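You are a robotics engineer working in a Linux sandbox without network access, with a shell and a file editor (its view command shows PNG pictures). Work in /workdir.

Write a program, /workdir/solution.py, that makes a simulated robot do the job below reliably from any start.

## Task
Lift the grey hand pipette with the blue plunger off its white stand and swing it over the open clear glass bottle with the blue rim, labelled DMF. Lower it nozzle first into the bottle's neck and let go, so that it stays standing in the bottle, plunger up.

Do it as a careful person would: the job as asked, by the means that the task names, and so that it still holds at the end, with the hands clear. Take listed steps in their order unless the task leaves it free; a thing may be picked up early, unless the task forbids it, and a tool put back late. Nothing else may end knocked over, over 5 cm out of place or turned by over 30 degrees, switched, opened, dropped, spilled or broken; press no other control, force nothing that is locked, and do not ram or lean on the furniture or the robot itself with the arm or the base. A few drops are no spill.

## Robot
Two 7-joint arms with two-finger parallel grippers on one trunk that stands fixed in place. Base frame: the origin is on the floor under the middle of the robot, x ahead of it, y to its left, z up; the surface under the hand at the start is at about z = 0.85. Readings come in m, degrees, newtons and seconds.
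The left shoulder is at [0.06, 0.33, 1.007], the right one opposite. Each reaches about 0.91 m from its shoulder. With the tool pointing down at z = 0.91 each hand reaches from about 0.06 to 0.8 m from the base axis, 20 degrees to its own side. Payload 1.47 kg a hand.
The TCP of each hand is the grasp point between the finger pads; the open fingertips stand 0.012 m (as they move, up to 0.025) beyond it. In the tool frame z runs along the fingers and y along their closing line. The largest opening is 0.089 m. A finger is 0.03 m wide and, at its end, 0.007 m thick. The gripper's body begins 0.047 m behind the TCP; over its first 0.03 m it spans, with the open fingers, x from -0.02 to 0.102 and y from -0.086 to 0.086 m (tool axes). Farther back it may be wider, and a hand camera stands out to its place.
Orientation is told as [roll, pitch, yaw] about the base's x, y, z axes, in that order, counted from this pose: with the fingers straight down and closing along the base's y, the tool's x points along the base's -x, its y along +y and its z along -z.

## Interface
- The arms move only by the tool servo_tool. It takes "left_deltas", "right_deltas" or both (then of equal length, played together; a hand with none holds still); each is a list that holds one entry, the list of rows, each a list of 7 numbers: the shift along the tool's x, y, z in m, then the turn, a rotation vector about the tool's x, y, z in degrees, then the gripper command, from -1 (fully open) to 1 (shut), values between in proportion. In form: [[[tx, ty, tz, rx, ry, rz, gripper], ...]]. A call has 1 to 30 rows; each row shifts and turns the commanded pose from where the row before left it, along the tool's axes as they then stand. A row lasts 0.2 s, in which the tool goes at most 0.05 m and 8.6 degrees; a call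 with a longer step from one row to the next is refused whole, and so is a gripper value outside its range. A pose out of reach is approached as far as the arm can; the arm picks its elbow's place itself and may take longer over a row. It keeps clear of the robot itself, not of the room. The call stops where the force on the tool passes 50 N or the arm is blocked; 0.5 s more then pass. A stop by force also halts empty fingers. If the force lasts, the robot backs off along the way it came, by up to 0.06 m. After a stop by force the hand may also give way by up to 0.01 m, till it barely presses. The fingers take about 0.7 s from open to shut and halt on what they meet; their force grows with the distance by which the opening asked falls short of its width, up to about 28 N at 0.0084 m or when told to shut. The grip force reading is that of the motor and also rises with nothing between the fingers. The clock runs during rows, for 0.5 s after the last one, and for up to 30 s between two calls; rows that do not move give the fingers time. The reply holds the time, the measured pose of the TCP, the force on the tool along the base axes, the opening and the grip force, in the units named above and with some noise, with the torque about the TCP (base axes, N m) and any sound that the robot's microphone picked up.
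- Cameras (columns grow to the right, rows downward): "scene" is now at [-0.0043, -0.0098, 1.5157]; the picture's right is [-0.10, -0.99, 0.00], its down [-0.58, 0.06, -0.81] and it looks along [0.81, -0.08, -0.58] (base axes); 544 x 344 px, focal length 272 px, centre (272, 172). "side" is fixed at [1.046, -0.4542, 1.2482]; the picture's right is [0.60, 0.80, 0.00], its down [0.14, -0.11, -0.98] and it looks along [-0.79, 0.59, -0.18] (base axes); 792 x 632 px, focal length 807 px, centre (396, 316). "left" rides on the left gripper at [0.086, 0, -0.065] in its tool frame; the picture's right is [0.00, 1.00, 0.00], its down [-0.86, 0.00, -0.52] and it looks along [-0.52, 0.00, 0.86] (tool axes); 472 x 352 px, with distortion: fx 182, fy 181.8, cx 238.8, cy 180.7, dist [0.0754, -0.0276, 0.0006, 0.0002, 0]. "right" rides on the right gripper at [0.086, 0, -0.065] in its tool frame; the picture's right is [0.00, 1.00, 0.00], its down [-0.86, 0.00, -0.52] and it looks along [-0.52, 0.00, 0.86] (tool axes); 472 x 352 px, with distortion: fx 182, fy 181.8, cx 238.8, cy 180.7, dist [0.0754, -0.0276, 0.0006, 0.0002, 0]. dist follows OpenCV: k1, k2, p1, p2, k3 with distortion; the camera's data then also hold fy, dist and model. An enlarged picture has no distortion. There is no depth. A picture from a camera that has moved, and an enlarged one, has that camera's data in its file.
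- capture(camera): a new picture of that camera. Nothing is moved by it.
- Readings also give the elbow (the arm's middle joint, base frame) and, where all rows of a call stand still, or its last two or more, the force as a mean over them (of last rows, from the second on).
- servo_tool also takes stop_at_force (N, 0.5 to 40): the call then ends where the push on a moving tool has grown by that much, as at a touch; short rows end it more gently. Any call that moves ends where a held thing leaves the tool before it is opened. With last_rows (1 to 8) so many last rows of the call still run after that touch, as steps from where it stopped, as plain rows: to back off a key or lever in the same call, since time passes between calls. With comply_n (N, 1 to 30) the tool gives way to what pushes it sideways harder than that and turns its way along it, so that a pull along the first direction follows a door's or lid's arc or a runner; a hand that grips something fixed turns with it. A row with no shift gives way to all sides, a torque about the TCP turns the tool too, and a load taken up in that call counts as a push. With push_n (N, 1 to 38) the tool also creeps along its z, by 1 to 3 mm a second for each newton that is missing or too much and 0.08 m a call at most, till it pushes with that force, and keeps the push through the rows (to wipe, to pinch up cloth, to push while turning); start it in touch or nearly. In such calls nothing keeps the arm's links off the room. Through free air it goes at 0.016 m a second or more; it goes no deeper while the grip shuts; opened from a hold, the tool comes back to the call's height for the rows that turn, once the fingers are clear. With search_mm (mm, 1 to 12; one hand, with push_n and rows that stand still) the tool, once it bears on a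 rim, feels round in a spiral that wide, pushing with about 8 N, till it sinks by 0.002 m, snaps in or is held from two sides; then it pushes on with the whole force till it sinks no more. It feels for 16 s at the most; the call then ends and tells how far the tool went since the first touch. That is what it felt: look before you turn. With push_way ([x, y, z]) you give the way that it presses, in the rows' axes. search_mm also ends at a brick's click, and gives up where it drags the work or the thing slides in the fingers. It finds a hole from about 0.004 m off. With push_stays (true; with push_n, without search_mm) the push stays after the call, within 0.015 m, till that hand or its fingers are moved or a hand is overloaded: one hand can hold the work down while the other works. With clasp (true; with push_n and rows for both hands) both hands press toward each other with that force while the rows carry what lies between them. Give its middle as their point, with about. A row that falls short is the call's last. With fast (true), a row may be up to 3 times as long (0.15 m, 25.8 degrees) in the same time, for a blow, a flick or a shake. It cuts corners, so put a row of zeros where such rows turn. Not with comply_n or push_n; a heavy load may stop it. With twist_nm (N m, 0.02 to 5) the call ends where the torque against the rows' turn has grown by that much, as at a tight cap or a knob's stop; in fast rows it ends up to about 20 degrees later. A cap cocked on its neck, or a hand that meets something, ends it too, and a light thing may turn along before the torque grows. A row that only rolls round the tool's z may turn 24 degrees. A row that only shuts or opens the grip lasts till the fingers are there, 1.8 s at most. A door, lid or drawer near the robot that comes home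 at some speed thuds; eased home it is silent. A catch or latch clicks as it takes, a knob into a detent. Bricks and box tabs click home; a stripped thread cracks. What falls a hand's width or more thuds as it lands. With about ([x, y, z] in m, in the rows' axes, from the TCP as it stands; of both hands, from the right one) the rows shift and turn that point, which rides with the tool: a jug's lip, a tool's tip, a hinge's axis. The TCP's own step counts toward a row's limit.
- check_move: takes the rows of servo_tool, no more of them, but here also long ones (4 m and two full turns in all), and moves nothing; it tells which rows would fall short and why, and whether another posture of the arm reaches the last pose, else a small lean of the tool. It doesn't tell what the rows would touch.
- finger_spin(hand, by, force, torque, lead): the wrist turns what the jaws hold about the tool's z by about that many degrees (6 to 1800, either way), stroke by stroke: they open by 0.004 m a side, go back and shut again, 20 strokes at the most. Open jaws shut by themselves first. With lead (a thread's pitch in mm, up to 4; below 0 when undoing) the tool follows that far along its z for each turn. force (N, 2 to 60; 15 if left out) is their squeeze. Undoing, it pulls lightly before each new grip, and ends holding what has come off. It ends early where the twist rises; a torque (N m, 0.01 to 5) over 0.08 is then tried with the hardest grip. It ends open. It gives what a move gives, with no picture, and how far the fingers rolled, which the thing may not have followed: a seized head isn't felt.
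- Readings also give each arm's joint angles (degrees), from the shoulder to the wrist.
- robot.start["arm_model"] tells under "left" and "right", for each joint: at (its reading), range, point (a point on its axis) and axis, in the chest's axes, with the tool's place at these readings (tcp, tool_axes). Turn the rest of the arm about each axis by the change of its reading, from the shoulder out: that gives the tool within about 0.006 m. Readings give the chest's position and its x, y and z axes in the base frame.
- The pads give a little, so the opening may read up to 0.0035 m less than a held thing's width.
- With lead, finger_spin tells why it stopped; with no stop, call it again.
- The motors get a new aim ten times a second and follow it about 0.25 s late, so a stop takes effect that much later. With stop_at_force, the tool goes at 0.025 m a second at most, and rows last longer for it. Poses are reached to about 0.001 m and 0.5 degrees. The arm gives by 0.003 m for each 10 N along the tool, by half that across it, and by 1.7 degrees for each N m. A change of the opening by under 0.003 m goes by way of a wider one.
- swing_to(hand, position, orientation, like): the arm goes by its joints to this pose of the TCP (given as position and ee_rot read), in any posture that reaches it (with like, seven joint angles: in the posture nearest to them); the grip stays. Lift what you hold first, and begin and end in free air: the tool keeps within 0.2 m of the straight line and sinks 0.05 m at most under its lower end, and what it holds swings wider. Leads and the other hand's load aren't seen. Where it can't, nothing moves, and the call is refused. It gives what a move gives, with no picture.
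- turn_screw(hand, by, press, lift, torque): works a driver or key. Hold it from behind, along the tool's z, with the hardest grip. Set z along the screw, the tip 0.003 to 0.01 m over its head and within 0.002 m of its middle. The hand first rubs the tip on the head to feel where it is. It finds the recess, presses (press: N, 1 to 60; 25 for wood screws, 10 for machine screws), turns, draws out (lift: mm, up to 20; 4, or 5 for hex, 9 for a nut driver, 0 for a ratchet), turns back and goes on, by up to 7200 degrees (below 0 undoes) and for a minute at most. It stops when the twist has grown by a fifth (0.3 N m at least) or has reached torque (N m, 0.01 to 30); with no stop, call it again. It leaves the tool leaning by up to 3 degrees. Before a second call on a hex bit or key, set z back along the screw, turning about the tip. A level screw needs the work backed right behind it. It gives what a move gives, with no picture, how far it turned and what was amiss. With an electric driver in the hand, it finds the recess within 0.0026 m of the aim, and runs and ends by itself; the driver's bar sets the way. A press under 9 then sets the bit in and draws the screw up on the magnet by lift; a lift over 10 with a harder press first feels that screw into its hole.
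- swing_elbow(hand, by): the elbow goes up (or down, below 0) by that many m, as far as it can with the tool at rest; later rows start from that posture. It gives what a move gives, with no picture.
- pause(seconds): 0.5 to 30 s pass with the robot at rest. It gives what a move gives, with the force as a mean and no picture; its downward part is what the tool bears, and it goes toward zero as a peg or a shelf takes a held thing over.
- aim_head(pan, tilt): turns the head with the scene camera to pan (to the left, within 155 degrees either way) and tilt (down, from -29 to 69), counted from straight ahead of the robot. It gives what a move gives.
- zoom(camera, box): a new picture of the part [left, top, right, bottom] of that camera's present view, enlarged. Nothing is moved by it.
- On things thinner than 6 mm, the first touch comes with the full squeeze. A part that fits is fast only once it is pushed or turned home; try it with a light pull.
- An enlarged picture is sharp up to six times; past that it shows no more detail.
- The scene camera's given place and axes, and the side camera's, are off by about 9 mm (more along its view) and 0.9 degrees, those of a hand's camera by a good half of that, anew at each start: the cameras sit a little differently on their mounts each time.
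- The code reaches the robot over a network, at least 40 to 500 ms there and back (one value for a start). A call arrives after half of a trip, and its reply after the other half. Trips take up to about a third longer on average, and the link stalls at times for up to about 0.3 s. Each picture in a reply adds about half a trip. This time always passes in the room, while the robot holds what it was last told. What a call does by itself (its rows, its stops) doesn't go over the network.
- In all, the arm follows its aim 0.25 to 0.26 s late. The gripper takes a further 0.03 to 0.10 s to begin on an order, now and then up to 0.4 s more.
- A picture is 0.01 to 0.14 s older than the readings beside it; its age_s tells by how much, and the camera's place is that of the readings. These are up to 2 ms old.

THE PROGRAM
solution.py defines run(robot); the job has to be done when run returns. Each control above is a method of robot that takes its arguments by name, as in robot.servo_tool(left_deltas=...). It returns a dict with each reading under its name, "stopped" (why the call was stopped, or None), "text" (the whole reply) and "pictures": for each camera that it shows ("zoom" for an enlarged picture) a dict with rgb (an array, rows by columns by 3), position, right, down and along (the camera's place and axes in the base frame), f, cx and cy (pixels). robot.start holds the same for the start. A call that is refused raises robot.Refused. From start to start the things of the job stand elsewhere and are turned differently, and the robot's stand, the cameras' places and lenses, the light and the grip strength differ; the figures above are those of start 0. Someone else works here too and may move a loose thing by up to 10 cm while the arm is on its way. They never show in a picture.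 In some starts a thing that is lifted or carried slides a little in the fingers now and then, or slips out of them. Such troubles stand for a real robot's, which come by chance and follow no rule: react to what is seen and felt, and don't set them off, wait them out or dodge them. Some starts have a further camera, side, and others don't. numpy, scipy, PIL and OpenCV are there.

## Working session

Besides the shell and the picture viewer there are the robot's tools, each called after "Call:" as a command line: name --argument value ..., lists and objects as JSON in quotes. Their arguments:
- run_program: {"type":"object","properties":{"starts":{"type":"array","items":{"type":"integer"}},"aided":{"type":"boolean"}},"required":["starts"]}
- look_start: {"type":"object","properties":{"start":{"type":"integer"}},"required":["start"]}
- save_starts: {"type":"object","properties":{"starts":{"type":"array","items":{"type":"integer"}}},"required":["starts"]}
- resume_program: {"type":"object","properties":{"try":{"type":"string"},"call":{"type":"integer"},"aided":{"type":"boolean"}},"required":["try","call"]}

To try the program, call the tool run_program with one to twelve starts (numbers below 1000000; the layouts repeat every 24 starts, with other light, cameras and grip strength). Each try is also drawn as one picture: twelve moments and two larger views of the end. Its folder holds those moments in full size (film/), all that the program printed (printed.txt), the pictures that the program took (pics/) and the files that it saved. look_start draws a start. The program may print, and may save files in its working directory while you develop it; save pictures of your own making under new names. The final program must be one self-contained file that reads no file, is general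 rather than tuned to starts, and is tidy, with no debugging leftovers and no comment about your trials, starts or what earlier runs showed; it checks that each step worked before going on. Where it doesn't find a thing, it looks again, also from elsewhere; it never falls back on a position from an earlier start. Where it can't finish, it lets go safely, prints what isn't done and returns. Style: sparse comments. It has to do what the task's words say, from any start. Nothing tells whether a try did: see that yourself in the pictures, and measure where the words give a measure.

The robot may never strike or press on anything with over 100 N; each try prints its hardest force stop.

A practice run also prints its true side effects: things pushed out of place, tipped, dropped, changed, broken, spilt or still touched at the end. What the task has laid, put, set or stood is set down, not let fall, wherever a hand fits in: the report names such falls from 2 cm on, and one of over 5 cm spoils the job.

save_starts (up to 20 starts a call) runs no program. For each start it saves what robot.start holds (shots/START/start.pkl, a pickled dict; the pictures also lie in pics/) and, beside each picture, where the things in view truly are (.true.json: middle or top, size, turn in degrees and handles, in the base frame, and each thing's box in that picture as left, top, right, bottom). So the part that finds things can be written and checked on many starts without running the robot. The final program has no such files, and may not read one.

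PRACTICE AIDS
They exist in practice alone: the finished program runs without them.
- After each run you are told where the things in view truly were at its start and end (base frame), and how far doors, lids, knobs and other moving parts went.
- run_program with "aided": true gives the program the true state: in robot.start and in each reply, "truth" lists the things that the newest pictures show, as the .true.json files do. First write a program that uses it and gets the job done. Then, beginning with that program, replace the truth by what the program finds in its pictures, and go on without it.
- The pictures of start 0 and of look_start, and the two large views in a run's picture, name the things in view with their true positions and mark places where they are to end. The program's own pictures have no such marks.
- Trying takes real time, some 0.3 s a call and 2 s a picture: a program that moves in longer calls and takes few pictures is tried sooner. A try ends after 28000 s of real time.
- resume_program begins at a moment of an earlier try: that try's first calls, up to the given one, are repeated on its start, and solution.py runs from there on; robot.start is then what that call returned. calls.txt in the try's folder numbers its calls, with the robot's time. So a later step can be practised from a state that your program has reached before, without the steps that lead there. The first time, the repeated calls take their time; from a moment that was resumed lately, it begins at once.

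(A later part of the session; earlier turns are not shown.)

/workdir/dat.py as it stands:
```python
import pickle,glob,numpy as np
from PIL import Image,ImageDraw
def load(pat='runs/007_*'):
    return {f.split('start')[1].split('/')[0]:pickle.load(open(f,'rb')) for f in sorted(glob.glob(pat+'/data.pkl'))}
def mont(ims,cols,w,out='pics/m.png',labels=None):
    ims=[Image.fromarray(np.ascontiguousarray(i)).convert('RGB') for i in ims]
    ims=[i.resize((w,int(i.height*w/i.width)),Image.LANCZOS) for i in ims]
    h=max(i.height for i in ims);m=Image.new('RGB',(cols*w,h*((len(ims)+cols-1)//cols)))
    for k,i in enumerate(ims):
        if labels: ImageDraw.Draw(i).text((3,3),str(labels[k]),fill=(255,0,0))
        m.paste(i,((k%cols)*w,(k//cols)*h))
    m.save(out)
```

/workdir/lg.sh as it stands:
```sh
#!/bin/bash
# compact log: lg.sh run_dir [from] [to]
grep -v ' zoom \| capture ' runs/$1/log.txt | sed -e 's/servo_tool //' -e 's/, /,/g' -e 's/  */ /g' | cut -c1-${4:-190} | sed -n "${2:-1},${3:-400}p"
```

Call:
run_program --starts '[25,13,34,7]'

```text
start 25: the program ran to its end; ended at 64 s after 53 calls; force stops 0; side effects: none; picture: runs/020_start25/film.png
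truly, at the start (base frame, m): hand pipette middle [0.5, -0.07, 0.985], turned -90.0 degrees; glass bottle middle [0.561, 0.291, 0.921], turned 88.0 degrees; pipette plunger middle [0.5, -0.07, 1.096], slid to -0.0 (shut 0.0, open 0.014); pipette stand middle [0.5, -0.07, 0.959], turned -90.0 degrees
truly, at the end (base frame, m): hand pipette middle [0.559, 0.288, 0.945], turned -50.0 degrees; glass bottle middle [0.561, 0.291, 0.921], turned 88.0 degrees; pipette plunger middle [0.579, 0.295, 1.054], slid to -0.0 (shut 0.0, open 0.014); glass vial middle [0.67, 0.253, 0.943], turned -75.0 degrees; glass vial middle [0.67, 0.27, 0.943], turned -62.0 degrees; glass vial middle [0.67, 0.237, 0.943], turned -88.0 degrees; glass vial middle [0.67, 0.286, 0.943], turned -99.0 degrees; glass vial middle [0.67, 0.221, 0.943], turned -101.0 degrees; glass vial middle [0.67, 0.302, 0.943], turned -86.0 degrees; glass vial middle [0.67, 0.205, 0.943], turned -64.0 degrees; glass vial middle [0.67, 0.318, 0.943], turned -73.0 degrees; glass vial middle [0.67, 0.189, 0.943], turned -77.0 degrees; glass vial middle [0.67, 0.334, 0.943], turned -110.0 degrees; glass vial middle [0.691, 0.253, 0.943], turned -72.0 degrees; glass vial middle [0.691, 0.27, 0.943], turned -109.0 degrees; glass vial middle [0.691, 0.237, 0.943], turned -85.0 degrees
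truly, parts that move: pipette plunger slides from 0 (shut) to 14 (open) mm: -0 at the start, -0 to -0 on the way, -0 at the end; tip drawer slides from 0 (shut) to 380 (open) mm: 0 at the start, 0 to 0 on the way, 0 at the end
Done: the pipette stands in the bottle.

start 13: the program ran to its end; ended at 103 s after 65 calls; force stops 0; side effects: none; picture: runs/020_start13/film.png
truly, at the start (base frame, m): hand pipette middle [0.55, -0.12, 0.985], turned -90.0 degrees; glass bottle middle [0.677, -0.113, 0.921], turned 145.0 degrees; pipette plunger middle [0.55, -0.12, 1.096], slid to -0.0 (shut 0.0, open 0.014); pipette stand middle [0.55, -0.12, 0.959], turned -90.0 degrees; sample pot cap middle [0.669, 0.054, 0.901], turned -90.0 degrees; used pipette tip middle [0.617, 0.143, 0.853], turned -160.0 degrees; glass vial middle [0.72, 0.139, 0.943], turned -77.0 degrees; glass vial middle [0.72, 0.155, 0.943], turned -64.0 degrees; glass vial middle [0.72, 0.171, 0.943], turned -101.0 degrees; glass vial middle [0.72, 0.187, 0.943], turned -88.0 degrees; glass vial middle [0.72, 0.203, 0.943], turned -75.0 degrees; sample pot middle [0.669, 0.054, 0.877], turned -90.0 degrees; glass vial middle [0.72, 0.22, 0.943], turned -62.0 degrees
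truly, at the end (base frame, m): hand pipette middle [0.676, -0.112, 0.946], turned -176.0 degrees; glass bottle middle [0.677, -0.113, 0.921], turned 145.0 degrees; pipette plunger middle [0.691, -0.123, 1.054], slid to -0.0 (shut 0.0, open 0.014); pipette stand middle [0.55, -0.12, 0.959], turned -90.0 degrees; sample pot cap middle [0.669, 0.054, 0.901], turned -90.0 degrees; glass vial middle [0.72, 0.139, 0.943], turned -77.0 degrees; glass vial middle [0.72, 0.155, 0.943], turned -64.0 degrees; glass vial middle [0.72, 0.171, 0.943], turned -101.0 degrees; sample pot middle [0.669, 0.054, 0.877], turned -90.0 degrees; glass vial middle [0.72, 0.187, 0.943], turned -88.0 degrees; glass vial middle [0.741, 0.187, 0.943], turned -85.0 degrees; glass vial middle [0.72, 0.203, 0.943], turned -75.0 degrees; glass vial middle [0.741, 0.203, 0.943], turned -72.0 degrees; glass vial middle [0.72, 0.22, 0.943], turned -62.0 degrees; glass vial middle [0.741, 0.22, 0.943], turned -109.0 degrees; vial rack middle [0.751, 0.215, 0.93], turned -90.0 degrees
truly, parts that move: pipette plunger slides from 0 (shut) to 14 (open) mm: -0 at the start, -0 to -0 on the way, -0 at the end; tip drawer slides from 0 (shut) to 380 (open) mm: 0 at the start, 0 to 0 on the way, 0 at the end
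Done: the pipette stands in the bottle.

start 34: the program ran to its end; ended at 64 s after 51 calls; force stops 0; side effects: none; picture: runs/020_start34/film.png
truly, at the start (base frame, m): hand pipette middle [0.55, -0.12, 0.985], turned -90.0 degrees; glass bottle middle [0.748, -0.001, 0.921], turned 99.0 degrees; pipette plunger middle [0.55, -0.12, 1.096], slid to -0.0 (shut 0.0, open 0.014); pipette stand middle [0.55, -0.12, 0.959], turned -90.0 degrees; tube cap middle [0.7, -0.416, 0.964], turned 175.0 degrees; tube cap middle [0.7, -0.458, 0.964], turned 175.0 degrees; sample pot cap middle [0.669, 0.054, 0.901], turned -90.0 degrees; sample tube middle [0.7, -0.416, 0.91], turned 175.0 degrees; tube cap middle [0.7, -0.5, 0.964], turned 175.0 degrees
truly, at the end (base frame, m): hand pipette middle [0.748, -0.002, 0.946], turned -87.0 degrees; glass bottle middle [0.748, -0.001, 0.921], turned 99.0 degrees; pipette plunger middle [0.762, -0.002, 1.056], slid to -0.0 (shut 0.0, open 0.014); glass vial middle [0.72, 0.139, 0.943], turned -77.0 degrees; glass vial middle [0.72, 0.155, 0.943], turned -64.0 degrees; sample pot cap middle [0.669, 0.054, 0.901], turned -90.0 degrees; glass vial middle [0.72, 0.171, 0.943], turned -101.0 degrees; glass vial middle [0.72, 0.187, 0.943], turned -88.0 degrees; glass vial middle [0.741, 0.187, 0.943], turned -85.0 degrees; glass vial middle [0.761, 0.187, 0.943], turned -82.0 degrees; pipette stand middle [0.55, -0.12, 0.959], turned -90.0 degrees; glass vial middle [0.72, 0.203, 0.943], turned -75.0 degrees; glass vial middle [0.741, 0.203, 0.943], turned -72.0 degrees; sample pot middle [0.669, 0.054, 0.877], turned -90.0 degrees; glass vial middle [0.761, 0.203, 0.943], turned -69.0 degrees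; glass vial middle [0.72, 0.22, 0.943], turned -62.0 degrees
truly, parts that move: pipette plunger slides from 0 (shut) to 14 (open) mm: -0 at the start, -0 to -0 on the way, -0 at the end; tip drawer slides from 0 (shut) to 380 (open) mm: 0 at the start, 0 to 0 on the way, 0 at the end
Done: the pipette stands in the bottle.

start 7: the program ran to its end; ended at 44 s after 56 calls; force stops 0; side effects: hand pipette plunger is still touched; picture: runs/020_start7/film.png
truly, at the start (base frame, m): hand pipette middle [0.55, -0.17, 0.985], turned -90.0 degrees; glass bottle middle [0.605, 0.191, 0.921], turned -2.0 degrees; pipette plunger middle [0.55, -0.17, 1.096], slid to -0.0 (shut 0.0, open 0.014); pipette stand middle [0.55, -0.17, 0.959], turned -90.0 degrees
truly, at the end (base frame, m): hand pipette middle [0.463, -0.175, 1.12], turned -74.0 degrees; glass bottle middle [0.605, 0.191, 0.921], turned -2.0 degrees; pipette plunger middle [0.472, -0.17, 1.23], slid to -0.0 (shut 0.0, open 0.014); pipette stand middle [0.55, -0.17, 0.959], turned -90.0 degrees; sample pot cap middle [0.669, 0.004, 0.901], turned -90.0 degrees; sample pot middle [0.669, 0.004, 0.877], turned -90.0 degrees
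truly, parts that move: pipette plunger slides from 0 (shut) to 14 (open) mm: -0 at the start, -0 to 0.1 on the way, -0 at the end; tip drawer slides from 0 (shut) to 380 (open) mm: 0 at the start, 0 to 0 on the way, 0 at the end
Setback: the pipette was not seen in the fingers.
Setback: the pipette was not seen in the fingers.
Setback: the pipette was not seen in the fingers.
Setback: the pipette was not seen in the fingers.
Setback: the pipette was not seen in the fingers.
Setback: the pipette was not seen in the fingers.
Setback: the pipette was not seen in the fingers.
Setback: the pipette was not seen in the fingers.
Setback: the pipette was not seen in the fingers.
Setback: the pipette was not seen in the fingers.
Setback: there is no place to lay the pipette down.
Not done: the pipette does not stand in the bottle.
```

```bash
cd /workdir && ./lg.sh 020_start7 | cut -c1-170 | sed -n '1,3p;22,46p'; ./lg.sh 020_start7 | tail -3; python - <<'EOF'
from dat import *
fs=sorted(glob.glob('runs/020_start7/pics/*.png'))
mont([np.array(Image.open(f).convert('RGB')) for f in fs[-2:]]+[np.array(Image.open(sorted(glob.glob('runs/020_start7/film/*'))[-1]).convert('RGB'))],3,560)
EOF
grep -h "watch\|aim \|delivery" runs/020_start{25,13,34}/log.txt | grep -v aim_head
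```

```text
1 t=3.0 l [0.336,0.4313,1.3236] [0.1,-40.2,-18.1] q[68,-70,-20,103,-42,102,-169] F[-0.3,0.4,0.1] w0.0092 0.0 
2 t=6.0 r [0.3374,-0.4307,1.3242] [0.0,-40.1,18.0] q[68,-69,-20,103,-42,102,-169] F[-0.2,-0.6,-0.1] w0.0095 0.0 
3 t=7.2 aim_head {'pan': 0,'tilt': 38}
26 t=27.2 l [0.4799,-0.1705,1.0333] [0.9,89.8,-179.0] q[60,25,11,107,-107,78,132] F[0.5,0.2,-0.3] w0.0451 0.1 
 # find left False 1 0.803 [ 0.5501 -0.1701 1.0648] [-0. 0. 1.] 0.988
28 t=29.6 l [0.546,-0.1691,1.0331] [171.5,89.7,-8.4] q[57,29,5,100,-110,70,132] F[0.0,0.5,-1.0] w0.0451 0.0 
29 t=30.8 l [0.5446,-0.1705,1.0344] [2.1,89.8,-177.8] q[57,29,6,100,-110,70,131] F[0.6,0.5,-0.2] w0.0451 0.1 
 # find left False 1 0.934 [ 0.5504 -0.1702 1.0646] [0. 0. 1.] 0.95
31 t=32.4 l [0.5447,-0.1705,1.0344] [1.4,89.8,-178.5] q[57,29,6,100,-110,70,131] F[0.6,-0.4,-0.4] w0.0206 28.3 
32 t=33.6 l [0.5456,-0.1705,1.039] [130.7,90.0,-49.4] q[57,29,6,100,-110,70,131] F[-0.6,-0.1,-0.8] w0.0206 28.1 
 # find left False 12 0.944 [ 0.5509 -0.1706 1.0691] [-0.0051 0.0025 1. ] 0.975
 # hold 0.291 0.03 0.0
34 t=35.8 l [0.4886,-0.1696,1.0392] [159.3,89.9,-20.8] q[61,24,8,106,-107,76,132] F[0.5,-0.6,-1.3] w0.0214 23.1 
35 t=38.0 l [0.4896,-0.1707,1.059] [-180.0,83.2,-0.2] q[62,25,7,106,-112,80,134] F[0.6,-0.1,2.1] w0.0189 23.7 
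36 t=40.2 l [0.4892,-0.1697,1.2387] [-179.6,82.9,0.6] q[60,13,8,96,-106,73,113] F[1.1,-0.4,-0.6] w0.0186 23.6 
 # find left False 12 []
 # SETBACK the pipette was not seen in the fingers
 # find left False 12 []
 # SETBACK the pipette was not seen in the fingers
 # find left False 12 []
 # SETBACK the pipette was not seen in the fingers
 # find left False 12 []
 # SETBACK the pipette was not seen in the fingers
 # find left False 12 []
 # SETBACK the pipette was not seen in the fingers
 # find left False 12 []
 # SETBACK the pipette was not seen in the fingers
 # find left False 12 []
 # SETBACK the pipette was not seen in the fingers
 # lay [-1000. -1000. -1000. -1000. -1000. -1000.]
 # SETBACK there is no place to lay the pipette down
   # watch scene 7.106 0.05
   # watch right 2.88 0.05
   # delivery 0.049 30.0 0.0 0.0
   # delivery 0.05 30.0 0.0 0.0
   # watch right 0.145 0.003
   # aim [-0.7932  1.159  -0.0156]
   # aim [-1.7578  1.2952 -0.0091]
   # watch scene 3.194 0.05
   # watch right 13.918 0.05
   # delivery 0.021 -80.0 25.0 0.12
   # delivery 0.033 -80.0 0.0 0.12
   # watch scene 0.126 0.003
   # watch right 0.08 0.003
   # aim [-2.2825  0.6472 -0.1414]
   # aim [ 0.0368 -0.6192  0.001 ]
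   # watch scene 7.438 0.05
   # watch right 6.103 0.05
   # delivery 0.037 0.0 0.0 0.0
   # delivery 0.037 0.0 0.0 0.0
   # watch right 0.136 0.003
   # aim [ 0.1085 -3.1639  0.0178]
   # aim [-0.3598  0.5268 -0.0007]
```

View /workdir/pics/m.png

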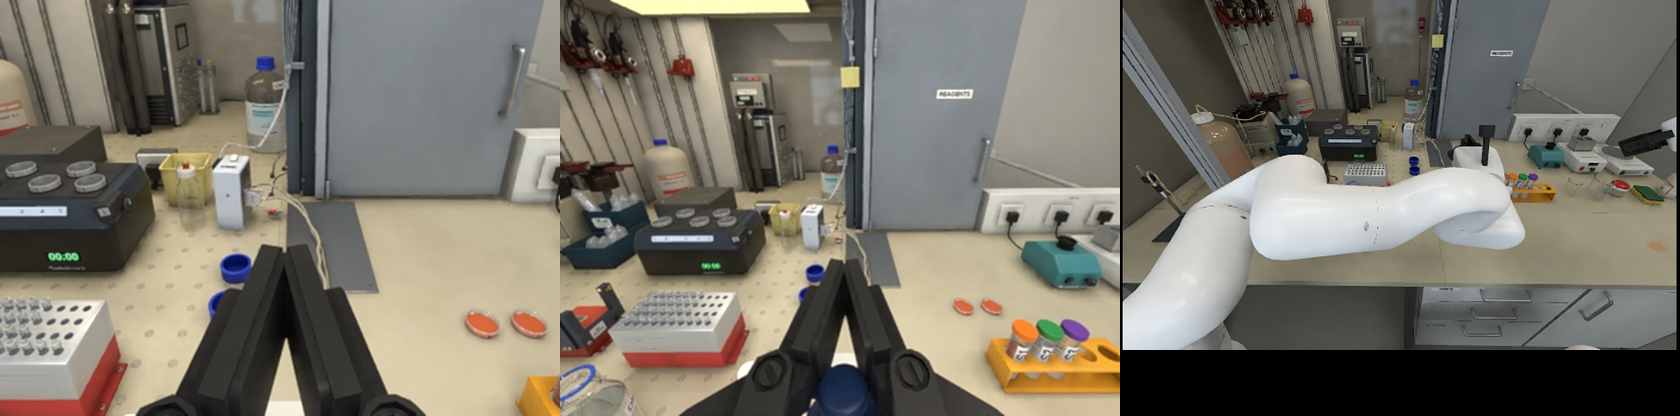

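```bash
cd /workdir && ./lg.sh 020_start25 | grep -c w0.009; python - <<'EOF'
from dat import *
fs=sorted(glob.glob('runs/020_start7/pics/*.png'))
im=np.array(Image.open(fs[-1]).convert('RGB'));h,w=im.shape[:2];print(h,w)
c=im[int(h*.55):,int(w*.3):int(w*.72)]
print(im[int(h*.92),w//2],im[int(h*.99),w//2])
mont([c,(255*(c/255.)**.5).astype(np.uint8)],2,700)
EOF
sed -n 32,38p runs/020_start7/calls.txt; grep -A1 "^3[456] t" runs/020_start7/log.txt | cut -c1-250
```

```text
1
351 472
[27 41 68] [55 64 88]
32 33.6 s servo_tool
33 33.7 s zoom
34 35.8 s servo_tool
35 38.0 s servo_tool
36 40.2 s servo_tool
37 40.3 s zoom
38 40.4 s zoom
34 t=35.8 servo_tool l [0.4886, -0.1696, 1.0392] [159.3, 89.9, -20.8] q[61, 24, 8, 106, -107, 76, 132] F[0.5, -0.6, -1.3] w0.0214 23.1 
35 t=38.0 servo_tool l [0.4896, -0.1707, 1.059] [-180.0, 83.2, -0.2] q[62, 25, 7, 106, -112, 80, 134] F[0.6, -0.1, 2.1] w0.0189 23.7 
36 t=40.2 servo_tool l [0.4892, -0.1697, 1.2387] [-179.6, 82.9, 0.6] q[60, 13, 8, 96, -106, 73, 113] F[1.1, -0.4, -0.6] w0.0186 23.6 
37 t=None zoom {'camera': 'left', 'box': [94, 104, 369, 309]}
```

View /workdir/pics/m.png

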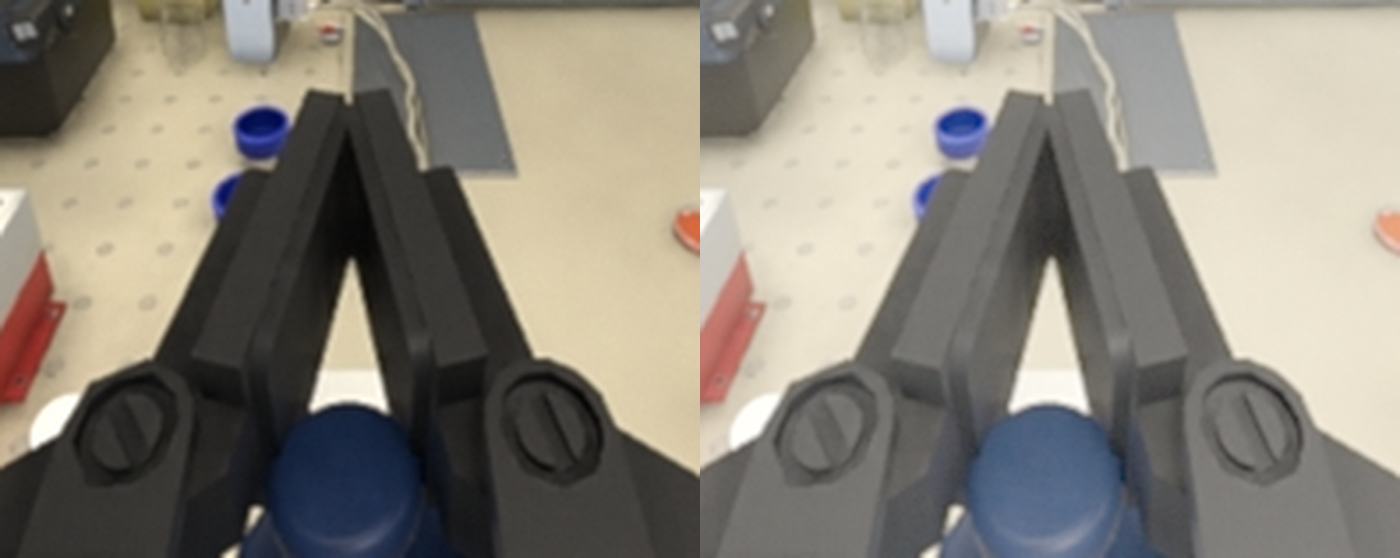

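```bash
cd /workdir && cat build.sh && wc -l src/*.py && cat src/a_head.py src/b_vis.py
```

```text
#!/bin/bash
cd /workdir
if [ "$1" = clean ]; then cat src/[a-e]_*.py | grep -v '^ *note(' > solution.py; else cat src/[a-e]_*.py src/z_dev.py $1 > solution.py; fi
cat src/[a-e]_*.py > core.py; echo 'def note(*a): pass' >> core.py
python -m py_compile solution.py
   88 src/a_head.py
  206 src/b_vis.py
  243 src/c_plan.py
  200 src/d_robot.py
  384 src/e_job.py
    6 src/y_away.py
   25 src/y_drop.py
    9 src/y_level.py
   17 src/y_meas.py
   26 src/y_stop.py
   41 src/z_dev.py
 1245 total
"""Takes the hand pipette off its stand and leaves it standing in the open DMF bottle."""

from collections import namedtuple
from itertools import product

import cv2
import numpy as np
from scipy.ndimage import gaussian_filter1d, map_coordinates
from scipy.optimize import least_squares
from scipy.spatial.transform import Rotation

UP = np.array([0.0, 0.0, 1.0])
BENCH = 0.85

# Labware, in m. The pipette's place is the middle of its collar's underside.
FORK_HEIGHT = 0.2145
RIM_HEIGHT = 0.142
PIPETTE_LENGTH = 0.171
BODY_WIDTH = 0.021
COLLAR_RADIUS = 0.01664
LYING_SLOPE = 5.0
RACK_TOP = BENCH + 0.125

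# Level fingers hold the body under the fork. They carry it tipped up a little,
# so that a pipette that slides comes to hang on them by its collar.
BITE = 0.005
GRIP_BELOW = 0.031
CARRY_TILT = -7.0
LEAN = 8.0
FULL_WIDTH = 0.089
APPROACH_WIDTH = 0.045
RELEASE_WIDTH = 0.052
CARRY_HEIGHT = BENCH + 0.39

# Joint angles to set out from; they are the same for both arms.
POSTURES = np.radians([[64, -45, -14, 131, -55, 49, 55], [40, -43, 0, 134, -36, 38, 43],
                       [88, -51, -24, 130, -70, 64, 63]])

# The tool's tilt at which the held pipette is upright; how far the grasp point then lies
# under the collar, and how far short of the pipette's axis.
Hold = namedtuple("Hold", "tilt below short", defaults=(0.0, GRIP_BELOW, 0.0))

# A thing's place and axis, and the share of its outline that the picture bore out.
Sighting = namedtuple("Sighting", "place axis met", defaults=(0.0,))


class Setback(Exception):
    """A step did not work; `cost` is how much of the robot's patience that uses up."""

    def __init__(self, what, cost=1):
        super().__init__(what)
        self.cost = cost


def unit(v):
    return v / np.linalg.norm(v, axis=-1, keepdims=True)


def turn(rotvec):
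    return Rotation.from_rotvec(rotvec).as_matrix()


def heading(yaw):
    y = np.radians(yaw)
    return np.stack([np.cos(y), np.sin(y), np.zeros_like(y)], axis=-1)


def axes_along(axis):
    across = unit(np.cross(axis, [0.6, 0.48, -0.64]))
    return np.c_[across, np.cross(axis, across), axis]


def surest(sightings):
    """The first sighting that leaves no doubt, else the best of them all, else None."""
    best = None
    for seen in filter(None, sightings):
        if seen.met > 0.75:
            return seen
        if not best or seen.met > best.met:
            best = seen
    return best


def fingertip(width):
    """How far the fingertips stand beyond the TCP at this opening."""
    return np.sqrt(0.055 ** 2 - (width / 2 - 0.009) ** 2) - 0.030


# ---------------------------------------------------------------- seeing

def circle(radius, z, n=72):
    return radius * heading(np.arange(n) * 360 / n) + z * UP


def disc(radius, low, high, fillet):
    rings = []
    for a in np.radians([0, 22, 45, 68, 90]):
        r, dz = radius - fillet * (1 - np.cos(a)), fillet * (1 - np.sin(a))
        rings += [circle(r, low + dz), circle(r, high - dz)]
    return np.vstack(rings)


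def camera_pose(picture):
    return np.array(picture["position"]), np.c_[picture["right"], picture["down"], picture["along"]]


class View:
    """An undistorted picture with the pose of its camera."""

    def __init__(self, picture, position, axes):
        self.f = picture["f"]
        self.centre = np.array([picture["cx"], picture["cy"]]) - 0.5
        self.position, self.axes = position, axes
        r, g, b = np.moveaxis(cv2.GaussianBlur(picture["rgb"].astype(np.float32), (0, 0), 0.7), 2, 0)
        self.light = (r + g + b) / 3
        self.chroma = b - (r + g) / 2
        strength = (b - np.maximum(r, g)) / (b + 20)
        # The loose screw caps are a deeper, redder blue than collar and rim.
        self.blue = ((strength > 0.2) & (g - r > 0.18 * (b - r))).astype(np.uint8)

    def project(self, points):
        d = (points - self.position) @ self.axes
        return self.centre + self.f * d[..., :2] / d[..., 2:]

    def on_level(self, pixel, z):
        ray = self.axes @ np.r_[(pixel - self.centre) / self.f, 1.0]
        return self.position + ray * (z - self.position[2]) / min(ray[2], -1e-3)

    @staticmethod
    def sample(image, pixels):
        return map_coordinates(image, [pixels[..., 1], pixels[..., 0]], order=1, cval=np.nan)

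    def edges(self, image, pixels, normals, reach, step):
        """Where the image drops most along each normal, and whether it drops by `step`."""
        t = np.arange(-reach - 3, reach + 3.01, 0.5)
        values = self.sample(image, pixels[:, None] + t[None, :, None] * normals[:, None])
        drop = -np.nan_to_num(gaussian_filter1d(values, 1.5, axis=1, order=1))
        k = 6 + drop[:, 6:-6].argmax(axis=1)
        i = np.arange(len(k))
        a, b, c = drop[i, k - 1], drop[i, k], drop[i, k + 1]
        shift = t[k] + np.clip(0.25 * (a - c) / np.minimum(a - 2 * b + c, -1e-6), -0.5, 0.5)
        return pixels + shift[:, None] * normals, values[i, k - 6] - values[i, k + 6] > step


class Shape:
    """A blue thing made of convex parts, with a round hole or without."""

    def __init__(self, parts, least_met, hole=None):
        self.parts, self.least_met, self.hole = parts, least_met, hole

    def template(self, view, place, axes):
        polygons = [cv2.convexHull(view.project(place + p @ axes.T).astype(np.float32))[:, 0]
                    for p in self.parts]
        low, high = np.vstack(polygons).min(axis=0), np.vstack(polygons).max(axis=0)
        band = max(2, int(0.14 * (high - low).max()))
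        corner = np.floor(low) - band - 1
        inside = np.zeros(tuple((high - corner + band + 2).astype(int))[::-1], np.uint8)
        for p in polygons:
            cv2.fillPoly(inside, [np.round((p - corner) * 16).astype(np.int32)], 1, shift=4)
        around = cv2.dilate(inside, np.ones((2 * band + 1,) * 2, np.uint8))
        if self.hole is not None:
            p = view.project(place + self.hole @ axes.T)
            cv2.fillPoly(inside, [np.round((p - corner) * 16).astype(np.int32)], 0, shift=4)
        around = around - inside
        weights = inside / max(inside.sum(), 1) - 1.5 * around / around.sum()
        return weights.astype(np.float32), corner

    def search(self, view, stances):
        """Scores up to 1 and sightings, best first. `stances` pairs the heights and axes to try."""
        _, _, stats, middles = cv2.connectedComponentsWithStats(view.blue)
        found = []
        for ((x, y, w, h, area), middle), (z, axis) in product(zip(stats[1:], middles[1:]), stances):
            place = view.on_level(middle, z)
            depth = (place - view.position) @ view.axes[:, 2]
            if not 0.045 < depth < 1.5 or area < 4e-5 * (view.f / depth) ** 2:
                continue
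            weights, corner = self.template(view, place, axes_along(axis))
            pad = max(weights.shape)
            window = np.pad(view.blue, pad)[y:y + h + 2 * pad, x:x + w + 2 * pad]
            match = cv2.matchTemplate(window.astype(np.float32), weights, cv2.TM_CCORR)
            _, score, _, best = cv2.minMaxLoc(match)
            shift = np.array(best) + [x - pad, y - pad] - corner
            found.append((score, Sighting(view.on_level(view.project(place) + shift, z), axis)))
        return sorted(found, key=lambda f: -f[0])

    def outline(self, view, place, axes):
        normals = circle(1, 0, 40)[:, :2]
        points = [p[(view.project(place + p @ axes.T) @ normals.T).argmax(axis=0)] for p in self.parts]
        outward = [normals] * len(points)
        if self.hole is not None:
            uv = view.project(place + self.hole @ axes.T)
            points.append(self.hole[(uv @ normals.T).argmax(axis=0)])
            outward.append(-normals)
        return np.vstack(points), np.vstack(outward)

    def fit(self, view, guess, sink, lean):
        """Fits the outline to the picture; height and lean give way by about `sink` and `lean`."""
        place, axes = guess.place, axes_along(guess.axis)
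        spread = np.array([0.02, 0.02, sink, lean, lean])
        x = np.zeros(5)

        def placed(x):
            return place + x[:3], axes @ turn([x[3], x[4], 0])

        def misfit(x, points, seen, normals):
            p, a = placed(x)
            return ((view.project(p + points @ a.T) - seen) * normals).sum(axis=1)

        scale = view.f / np.linalg.norm(place - view.position)
        for reach in (0.003, 0.002, 0.001, 0.0006):
            p, a = placed(x)
            points, normals = self.outline(view, p, a)
            seen, ok = view.edges(view.chroma, view.project(p + points @ a.T), normals,
                                  max(2.0, reach * scale), 22)
            if ok.sum() < 12:
                return guess
            data = points[ok], seen[ok], normals[ok]
            x = least_squares(lambda x: np.r_[misfit(x, *data), x / spread], x,
                              loss="cauchy", f_scale=0.35, x_scale=spread).x
        met = (np.abs(misfit(x, *data)) < max(1.0, 0.0004 * scale)).sum() / len(points)
        p, a = placed(x)
        return Sighting(p, a[:, 2], met)


HEAD = Shape([disc(COLLAR_RADIUS, 0.0, 0.01105, 0.0021), disc(0.00826, 0.0273, 0.03324, 0.0019)], 0.52)
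HELD_HEAD = Shape(HEAD.parts, 0.4)
RIM = Shape([disc(0.02215, -0.00285, 0.0, 0.0003)], 0.42, hole=circle(0.01787, 0.0))

# A fallen pipette has its nozzle on the bench, and lies on its collar or leans on something.
FALLEN = [(BENCH + 0.002 + PIPETTE_LENGTH * np.sin(slope), np.cos(slope) * heading(yaw) + np.sin(slope) * UP)
          for slope in np.radians([LYING_SLOPE, 22, 42, 65]) for yaw in range(0, 360, 15)]


def finger_lines(width):
    """Points on the fingers' visible edges in the tool frame, with their tangents."""
    tip, rows = fingertip(width), []
    for side in (-1, 1):
        y = side * width / 2
        rows += [[x, y, tip - 0.0007, side, 0, 0] for x in np.linspace(-0.009, 0.009, 8)]
        rows += [[-0.0154, y, tip - d, 0, 0, side] for d in np.linspace(0.006, 0.026, 8)]
        rows += [[0.015, y + side * d, tip - 0.0018, 0, 1, 0] for d in np.linspace(0.003, 0.0056, 4)]
    rows = np.array(rows)
    return rows[:, :3], rows[:, 3:]


def fit_mount(shots, position, axes):
    """The hand camera's true place on the tool, from pictures of the fingers.

    `shots` pairs each picture with its opening. Also returns the share of edges met."""
    spread = np.r_[[0.005] * 3, [np.radians(0.5)] * 3]
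    views = [(View(picture, position, axes), *finger_lines(width)) for picture, width in shots]

    def misfit(x, data):
        out = []
        for view, points, seen, normals in data:
            view.position, view.axes = position + x[:3], turn(x[3:]) @ axes
            out.append(((view.project(points) - seen) * normals).sum(axis=1))
        return np.concatenate(out)

    x = np.zeros(6)
    for reach in (0.016, 0.008, 0.003, 0.001):
        data = []
        for view, points, tangents in views:
            view.position, view.axes = position + x[:3], turn(x[3:]) @ axes
            uv = view.project(points)
            along = unit(view.project(points + 1e-4 * tangents) - uv)
            normals = np.c_[along[:, 1], -along[:, 0]]
            dark = -view.light if reach < 0.002 else -80 * np.log(view.light + 20)
            seen, ok = view.edges(dark, uv, normals, reach * view.f / 0.12, 25)
            data.append((view, points[ok], seen[ok], normals[ok]))
        x = least_squares(lambda x: np.r_[misfit(x, data), x / spread], x,
                          loss="soft_l1", f_scale=0.7, x_scale=spread).x
    met = (np.abs(misfit(x, data)) < 1.5).sum() / sum(len(v[1]) for v in views)
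    return position + x[:3], turn(x[3:]) @ axes, met


def plate_yaw(view, stand):
    """The way into the fork, from the white foot plate under it, and the share of its edge met."""
    s = np.linspace(-0.8, 0.8, 12)
    one = np.ones_like(s)
    square = np.vstack([np.c_[one, s], np.c_[-one, s], np.c_[s, one], np.c_[s, -one]])
    outward = np.trunc(square)
    yaws = np.arange(-89.0, 90.0)
    ahead, left = heading(yaws)[:, None], heading(yaws + 90)[:, None]
    whiteness = []
    for margin in (-0.004, 0.006):
        xy = square * [0.06, 0.05] + margin * outward
        points = stand - (FORK_HEIGHT - 0.008) * UP + xy[:, :1] * ahead + xy[:, 1:] * left
        whiteness.append(view.sample(view.chroma / (view.light + 20), view.project(points)))
    met = np.clip(np.nan_to_num(whiteness[0] - whiteness[1]) / 0.06, 0, 1).mean(axis=1)
    met = gaussian_filter1d(met, 3, mode="wrap")
    return yaws[met.argmax()], met.max()
```

```bash
cd /workdir && cat src/c_plan.py
```

```text
# ---------------------------------------------------------------- planning

def tool_axes(yaw, tilt):
    """Tool axes with the fingers toward `yaw` and dipped by `tilt`, the camera on top."""
    yaw, tilt = np.broadcast_arrays(yaw, np.radians(tilt))
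    cos, sin = np.cos(tilt)[..., None], np.sin(tilt)[..., None]
    x, z = sin * heading(yaw) + cos * UP, cos * heading(yaw) - sin * UP
    return np.stack([x, np.cross(z, x), z], axis=-1)


def pose(point, yaw, tilt=0.0):
    """The grasp point, yaw and tilt in one row, or in one row for each of many."""
    out = np.empty(np.broadcast_shapes(np.shape(point)[:-1], np.shape(yaw)) + (5,))
    out[..., :3], out[..., 3], out[..., 4] = point, yaw, tilt
    return out


def at_height(poses, z):
    poses = poses.copy()
    poses[..., 2] = z
    return poses


def backed_off(poses, by):
    poses = poses.copy()
    poses[..., :3] -= by * tool_axes(poses[..., 3], poses[..., 4])[..., 2]
    return poses


def tcp_of(poses):
    return backed_off(poses, BITE)[..., :3], tool_axes(poses[..., 3], poses[..., 4])


def between(a, b, step, angle):
    d = np.abs(b - a)
    n = max(np.linalg.norm(d[..., :3], axis=-1).max() / step, d[..., 3:].sum(axis=-1).max() / angle)
    return np.linspace(a, b, int(n) + 2)[1:]


def finger_depth(tilt):
    """How far the shut fingers' lowest corner lies under the grasp point."""
    tilt = np.radians(tilt)
    return 0.015 * np.abs(np.cos(tilt)) + (fingertip(BODY_WIDTH) - BITE) * np.abs(np.sin(tilt))


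def fetch_route(stand, facing, yaw):
    """Three poses to look from, the grasp, and the way over the fork's lips, out and up."""
    grasp, ahead = stand - GRIP_BELOW * UP, heading(yaw)
    lifted = grasp + 0.0055 * UP
    out = lifted - 0.056 * heading(facing)
    tipped = pose(out + 0.02 * UP, yaw, CARRY_TILT)
    return [pose(grasp - 0.125 * ahead + 0.175 * UP, yaw, 20), pose(grasp - 0.11 * ahead + 0.04 * UP, yaw, 8),
            pose(grasp - 0.065 * ahead, yaw), pose(grasp, yaw),
            pose(lifted, yaw), pose(out, yaw), tipped, at_height(tipped, CARRY_HEIGHT)]


def in_neck(rim, yaw, hold, height, lean):
    """The pose, so high over the rim, that puts the pipette's axis through the neck, leaning away from the hand."""
    ahead = (height + 0.008) * np.tan(np.radians(lean)) - hold.short / np.cos(np.radians(lean))
    return pose(rim + height * UP + ahead * heading(yaw), yaw, hold.tilt + lean)


def delivery_route(rim, yaw, hold):
    """Over the bottle, nozzle at its mouth, shaft in, body in; then back and up.

    The last lean keeps the wrist above the racks."""
    entry = in_neck(rim, yaw, hold, PIPETTE_LENGTH + 0.02 - hold.below, np.clip(CARRY_TILT - hold.tilt, -LEAN, LEAN))
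    tilt = hold.tilt + LEAN
    wrist = RACK_TOP + 0.054 - min(length * np.sin(np.radians(tilt)) for length in (0.14, 0.26))
    down = in_neck(rim, yaw, hold, max(0.044 - hold.below, 0.0025 + finger_depth(tilt), wrist - rim[2]), LEAN)
    back = backed_off(down, 0.065 - hold.short)
    return [at_height(entry, CARRY_HEIGHT), entry, in_neck(rim, yaw, hold, 0.11 - hold.below, 0.0), down,
            back, at_height(back, CARRY_HEIGHT)]


def midway(start, goal, nod):
    middle = (start + goal) / 2
    middle[..., 4] += nod
    return middle


def side_views(rim):
    """Poses from which the hand's camera sees the bottle beside the fingers."""
    yaw, aside = np.array(list(product(np.arange(-120.0, 121.0, 30.0), (-45, 45)))).T
    return at_height(pose(rim - 0.33 * heading(yaw + aside), yaw, CARRY_TILT), CARRY_HEIGHT)


def bench_route(start, low, hover):
    """Turns the hand in free air, goes over the place at the height `hover`, and down to `low`."""
    turned = low.copy()
    turned[..., :3] = start[0], start[1], BENCH + 0.32
    return [(start + turned) / 2, turned, at_height(low, hover), low]


def bench_grasp(fallen, hold):
    """The pose that has this hold on a fallen pipette; past a tilt of 90 the camera faces the nozzle's way."""
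    yaw, slope = np.degrees([np.arctan2(fallen.axis[1], fallen.axis[0]), np.arcsin(fallen.axis[2])])
    yaw, tilt = (yaw + 180, hold.tilt - 90 + slope) if hold.tilt > 90 else (yaw, hold.tilt + 90 - slope)
    point = fallen.place - hold.below * fallen.axis
    point[2] = max(point[2], BENCH + 0.002 + finger_depth(tilt))
    return pose(point, yaw, tilt)


# Holds to try on a fallen pipette, best first. Only the first two suit the bottle.
BENCH_HOLDS = [Hold(0.0, 0.028), Hold(15.0, 0.04)] + [
    Hold(tilt, below) for below in (0.055, 0.03, 0.08) for tilt in (0.0, 180.0, -30.0, 150.0)]

# An obstacle; the first `spared` balls of the arm, counted from the held pipette on, may touch it.
Box = namedtuple("Box", "middle yaw half spared", defaults=(0,))
FINGER_BALLS, HAND_BALLS = 16, 19


def room_boxes(stand, on_bench=False):
    """The mast, the bench, and the labware beyond the stand."""
    return [Box(np.zeros(3), 0.0, [0.04, 0.04, 1.6]),
            Box(np.zeros(3), 0.0, [2, 2, BENCH + 0.01], FINGER_BALLS),
            Box(np.array([stand[0] + 1.05, 0, 0]), 0.0, [1, 2, RACK_TOP], HAND_BALLS if on_bench else 6)]


def stand_box(stand, facing):
    return Box(stand + 0.011 * heading(facing) - 0.11 * UP, facing, [0.035, 0.023, 0.115])


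def bottle_box(rim):
    return Box(rim - 0.07 * UP, 0.0, [0.025, 0.025, 0.07])


# The hand's yaw over the bottle, how far it nods on the way there to spare the wrist a twist,
# and how far the elbow is then raised.
DELIVERIES = np.array(list(product(np.arange(-120.0, 121.0, 10.0), (0.0, 25.0, 45.0), (0.0, 0.06, 0.12))))


class Arm:
    """Kinematics of one arm, for many postures at a time."""

    def __init__(self, start, hand):
        model, self.side = start["arm_model"][hand], 1 if hand == "left" else -1
        chest, origin = np.array(start["chest axes"]), np.array(start["chest position"])
        self.zero, self.limits = np.radians(model["at"]), np.radians(model["range"])
        self.limits[3, 1] = np.radians(170)  # folded further, the wrist nears the shoulder
        self.points = np.array(model["point"]) @ chest + origin
        self.axes = unit(np.array(model["axis"]) @ chest)
        self.tcp = np.array(model["tcp"]) @ chest + origin
        self.tool = (np.array(model["tool_axes"]) @ chest).T

    def forward(self, q):
        r, t = np.tile(np.eye(3), (len(q), 1, 1)), np.zeros((len(q), 3))
        points, axes = [], []
        for point, axis, angle in zip(self.points, self.axes, (q - self.zero).T):
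            points.append(r @ point + t)
            axes.append(r @ axis)
            r = r @ turn(angle[:, None] * axis)
            t = points[-1] - r @ point
        return r @ self.tcp + t, r @ self.tool, np.stack(points, axis=1), np.stack(axes, axis=1)

    def solve(self, q, poses, elbow_height=None):
        """The postures that the servo finds from `q` on, and whether they reach the poses."""
        goal, goal_axes = tcp_of(poses)
        for _ in range(4 if elbow_height is None else 20):
            tcp, tool, points, axes = self.forward(q)
            twist = Rotation.from_matrix(goal_axes @ tool.swapaxes(1, 2)).as_rotvec()
            error = np.c_[goal - tcp, 0.3 * twist]
            jt = np.concatenate([np.cross(axes, tcp[:, None] - points), 0.3 * axes], axis=2)
            if elbow_height is not None:
                rise = np.cross(axes, points[:, 3:4] - points)[..., 2] * (np.arange(7) < 3)
                jt = np.dstack([jt, rise])
                error = np.c_[error, np.clip(elbow_height - points[:, 3, 2], -0.015, 0.015)]
            normal = jt.swapaxes(1, 2) @ jt + 1e-4 * np.eye(error.shape[1])
            step = (jt @ np.linalg.solve(normal, error[..., None]))[..., 0]
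            q = q + step / np.maximum(1, np.abs(step).max(axis=1, keepdims=True) / 0.3)
        return q, np.linalg.norm(error, axis=1) < 0.001

    def balls(self, q, width, holds):
        """Centres and radii of balls that cover the held pipette and the arm up to the elbow."""
        tcp, tool, points, axes = self.forward(q)
        tilt, below, short = holds.T[..., None]
        along = below - np.linspace(-0.025, PIPETTE_LENGTH - 0.005, 6)
        load = along[..., None] * heading(-tilt)[..., [0, 2, 1]] + (BITE + short)[..., None] * UP
        finger = [(0.002, 0.018, 0.006), (0.002, 0.0, 0.006), (0.005, -0.016, 0.008),
                  (0.019, -0.04, 0.015), (0.027, -0.063, 0.018)]
        body = [(0.08, 0, -0.07, 0.035), (0.01, 0, -0.095, 0.05), (0, 0, -0.15, 0.048),
                (0, 0, -0.2, 0.048), (0, 0, -0.255, 0.05)]
        hand = np.array([(0, side * (width / 2 + y), z, r) for y, z, r in finger for side in (-1, 1)] + body)
        # From the wrist back along the forearm, and out along the axes of wrist and elbow.
        links = np.array([(0, -0.03, 0, 0.045), (0, 0.055, 0, 0.04), (0.06, 0.06, 0, 0.035), (0.12, 0.04, 0, 0.04),
                          (0.18, 0, 0, 0.047), (0.26, 0, 0, 0.05), (0.33, 0, 0.075, 0.052), (0.33, 0, -0.02, 0.05)])
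        elbow = points[:, 3:4] + np.array([[-0.06], [0.075]]) * self.side * axes[:, 3:4]
        centres = [tcp[:, None] + part @ tool.swapaxes(1, 2) for part in (load, hand[:, :3])]
        centres += [points[:, 4:5] + self.side * links[:, :3] @ axes[:, [4, 5, 3]], elbow]
        return np.concatenate(centres, axis=1), np.r_[[0.008] * 6, hand[:, 3], links[:, 3], 0.052, 0.052]

    def follow(self, q, route, boxes, width, hold=Hold(), room=0.025):
        """The last postures along these routes, and the least room that each leaves (below 0: no way)."""
        q, room, holds = q.copy(), room + np.zeros(len(q)), np.broadcast_to(hold, (len(q), 3))
        route = [np.broadcast_to(poses, (len(q), 5)) for poses in route]
        for poses in np.vstack([between(a, b, 0.04, 12) for a, b in zip(route, route[1:])]):
            live = room > 0
            if not live.any():
                break
            q[live], reached = self.solve(q[live], poses[live])
            slack = np.minimum(q[live] - self.limits[:, 0], self.limits[:, 1] - q[live]).min(axis=1)
            gaps = [room[live], np.where(reached, 0.1 * slack, -1)]
            centres, radii = self.balls(q[live], width, holds[live])
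            for box in boxes:
                beyond = np.abs((centres - box.middle) @ turn(np.radians(box.yaw) * UP)) - box.half
                gaps.append((np.linalg.norm(np.maximum(beyond, 0), axis=2) - radii)[:, box.spared:].min(axis=1))
            room[live] = np.min(gaps, axis=0)
        return q, room

    def rate_deliveries(self, q, starts, boxes, rim, hold=Hold(), room=(0.025,)):
        """For each posture, the merit of each of the DELIVERIES (below 0: no way)."""
        yaw, nod, lift = np.tile(DELIVERIES, (len(q), 1)).T
        q, starts, room = (np.repeat(each, len(DELIVERIES), 0) for each in (q, starts, room))
        route = delivery_route(rim, yaw, hold)
        q, room = self.follow(q, [starts, midway(starts, route[0], nod), route[0]], boxes, BODY_WIDTH, hold, room)
        q, raised = self.solve(q, route[0], self.forward(q)[2][:, 3, 2] + lift)
        q, room = self.follow(q, route, boxes, RELEASE_WIDTH, hold, np.where(raised, room, -1))
        merit = room + 0.025 - 2e-5 * np.abs(yaw - starts[:, 3]) - 4e-4 * nod - 0.04 * lift
        return np.where(room > 0.003, merit, -1).reshape(-1, len(DELIVERIES))

    def plan_fetch(self, postures, start, stand, facing, rim):
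        """The merit of the best way to do it all (below 0: none), its posture and its grasp yaw."""
        q, yaw = postures.repeat(3, 0), np.tile(facing + np.array([-18.0, 0.0, 18.0]), len(postures))
        route = [start] + fetch_route(stand, facing, yaw)
        q, room = self.follow(q, route, room_boxes(stand) + [bottle_box(rim)], APPROACH_WIDTH)
        merits = self.rate_deliveries(q, route[-1], room_boxes(stand) + [stand_box(stand, facing)], rim, room=room)
        choice = (merits[:, ~DELIVERIES[:, 1:].any(axis=1)] > 0).sum(axis=1)
        merit = merits.max(axis=1) + 2e-4 * choice + room - 5e-5 * np.abs(yaw - facing)
        best = merit.argmax()
        return merit[best], postures[best // 3], yaw[best]

    def plan_bench(self, posture, start, lows, holds, boxes):
        """For each low pose with its hold, the room on the best route there, and that route."""
        lap, hover = np.tile(list(product((0, -360), BENCH + np.array([0.28, 0.22, 0.16]))), (len(lows), 1)).T
        lows, holds = np.repeat(lows, 6, 0), np.repeat(holds, 6, 0)
        lows[:, 3] = start[3] + (lows[:, 3] - start[3]) % 360 + lap
        route = bench_route(start, lows, hover)
        _, room = self.follow(posture.repeat(len(lows), 0), [start] + route, boxes, APPROACH_WIDTH, holds)
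        merit = room + 0.02 * hover - 1e-5 * np.abs(lows[:, 3] - start[3])
        best = merit.reshape(-1, 6).argmax(axis=1) + np.arange(0, len(lows), 6)
        return room[best], np.stack(route, axis=1)[best]
```

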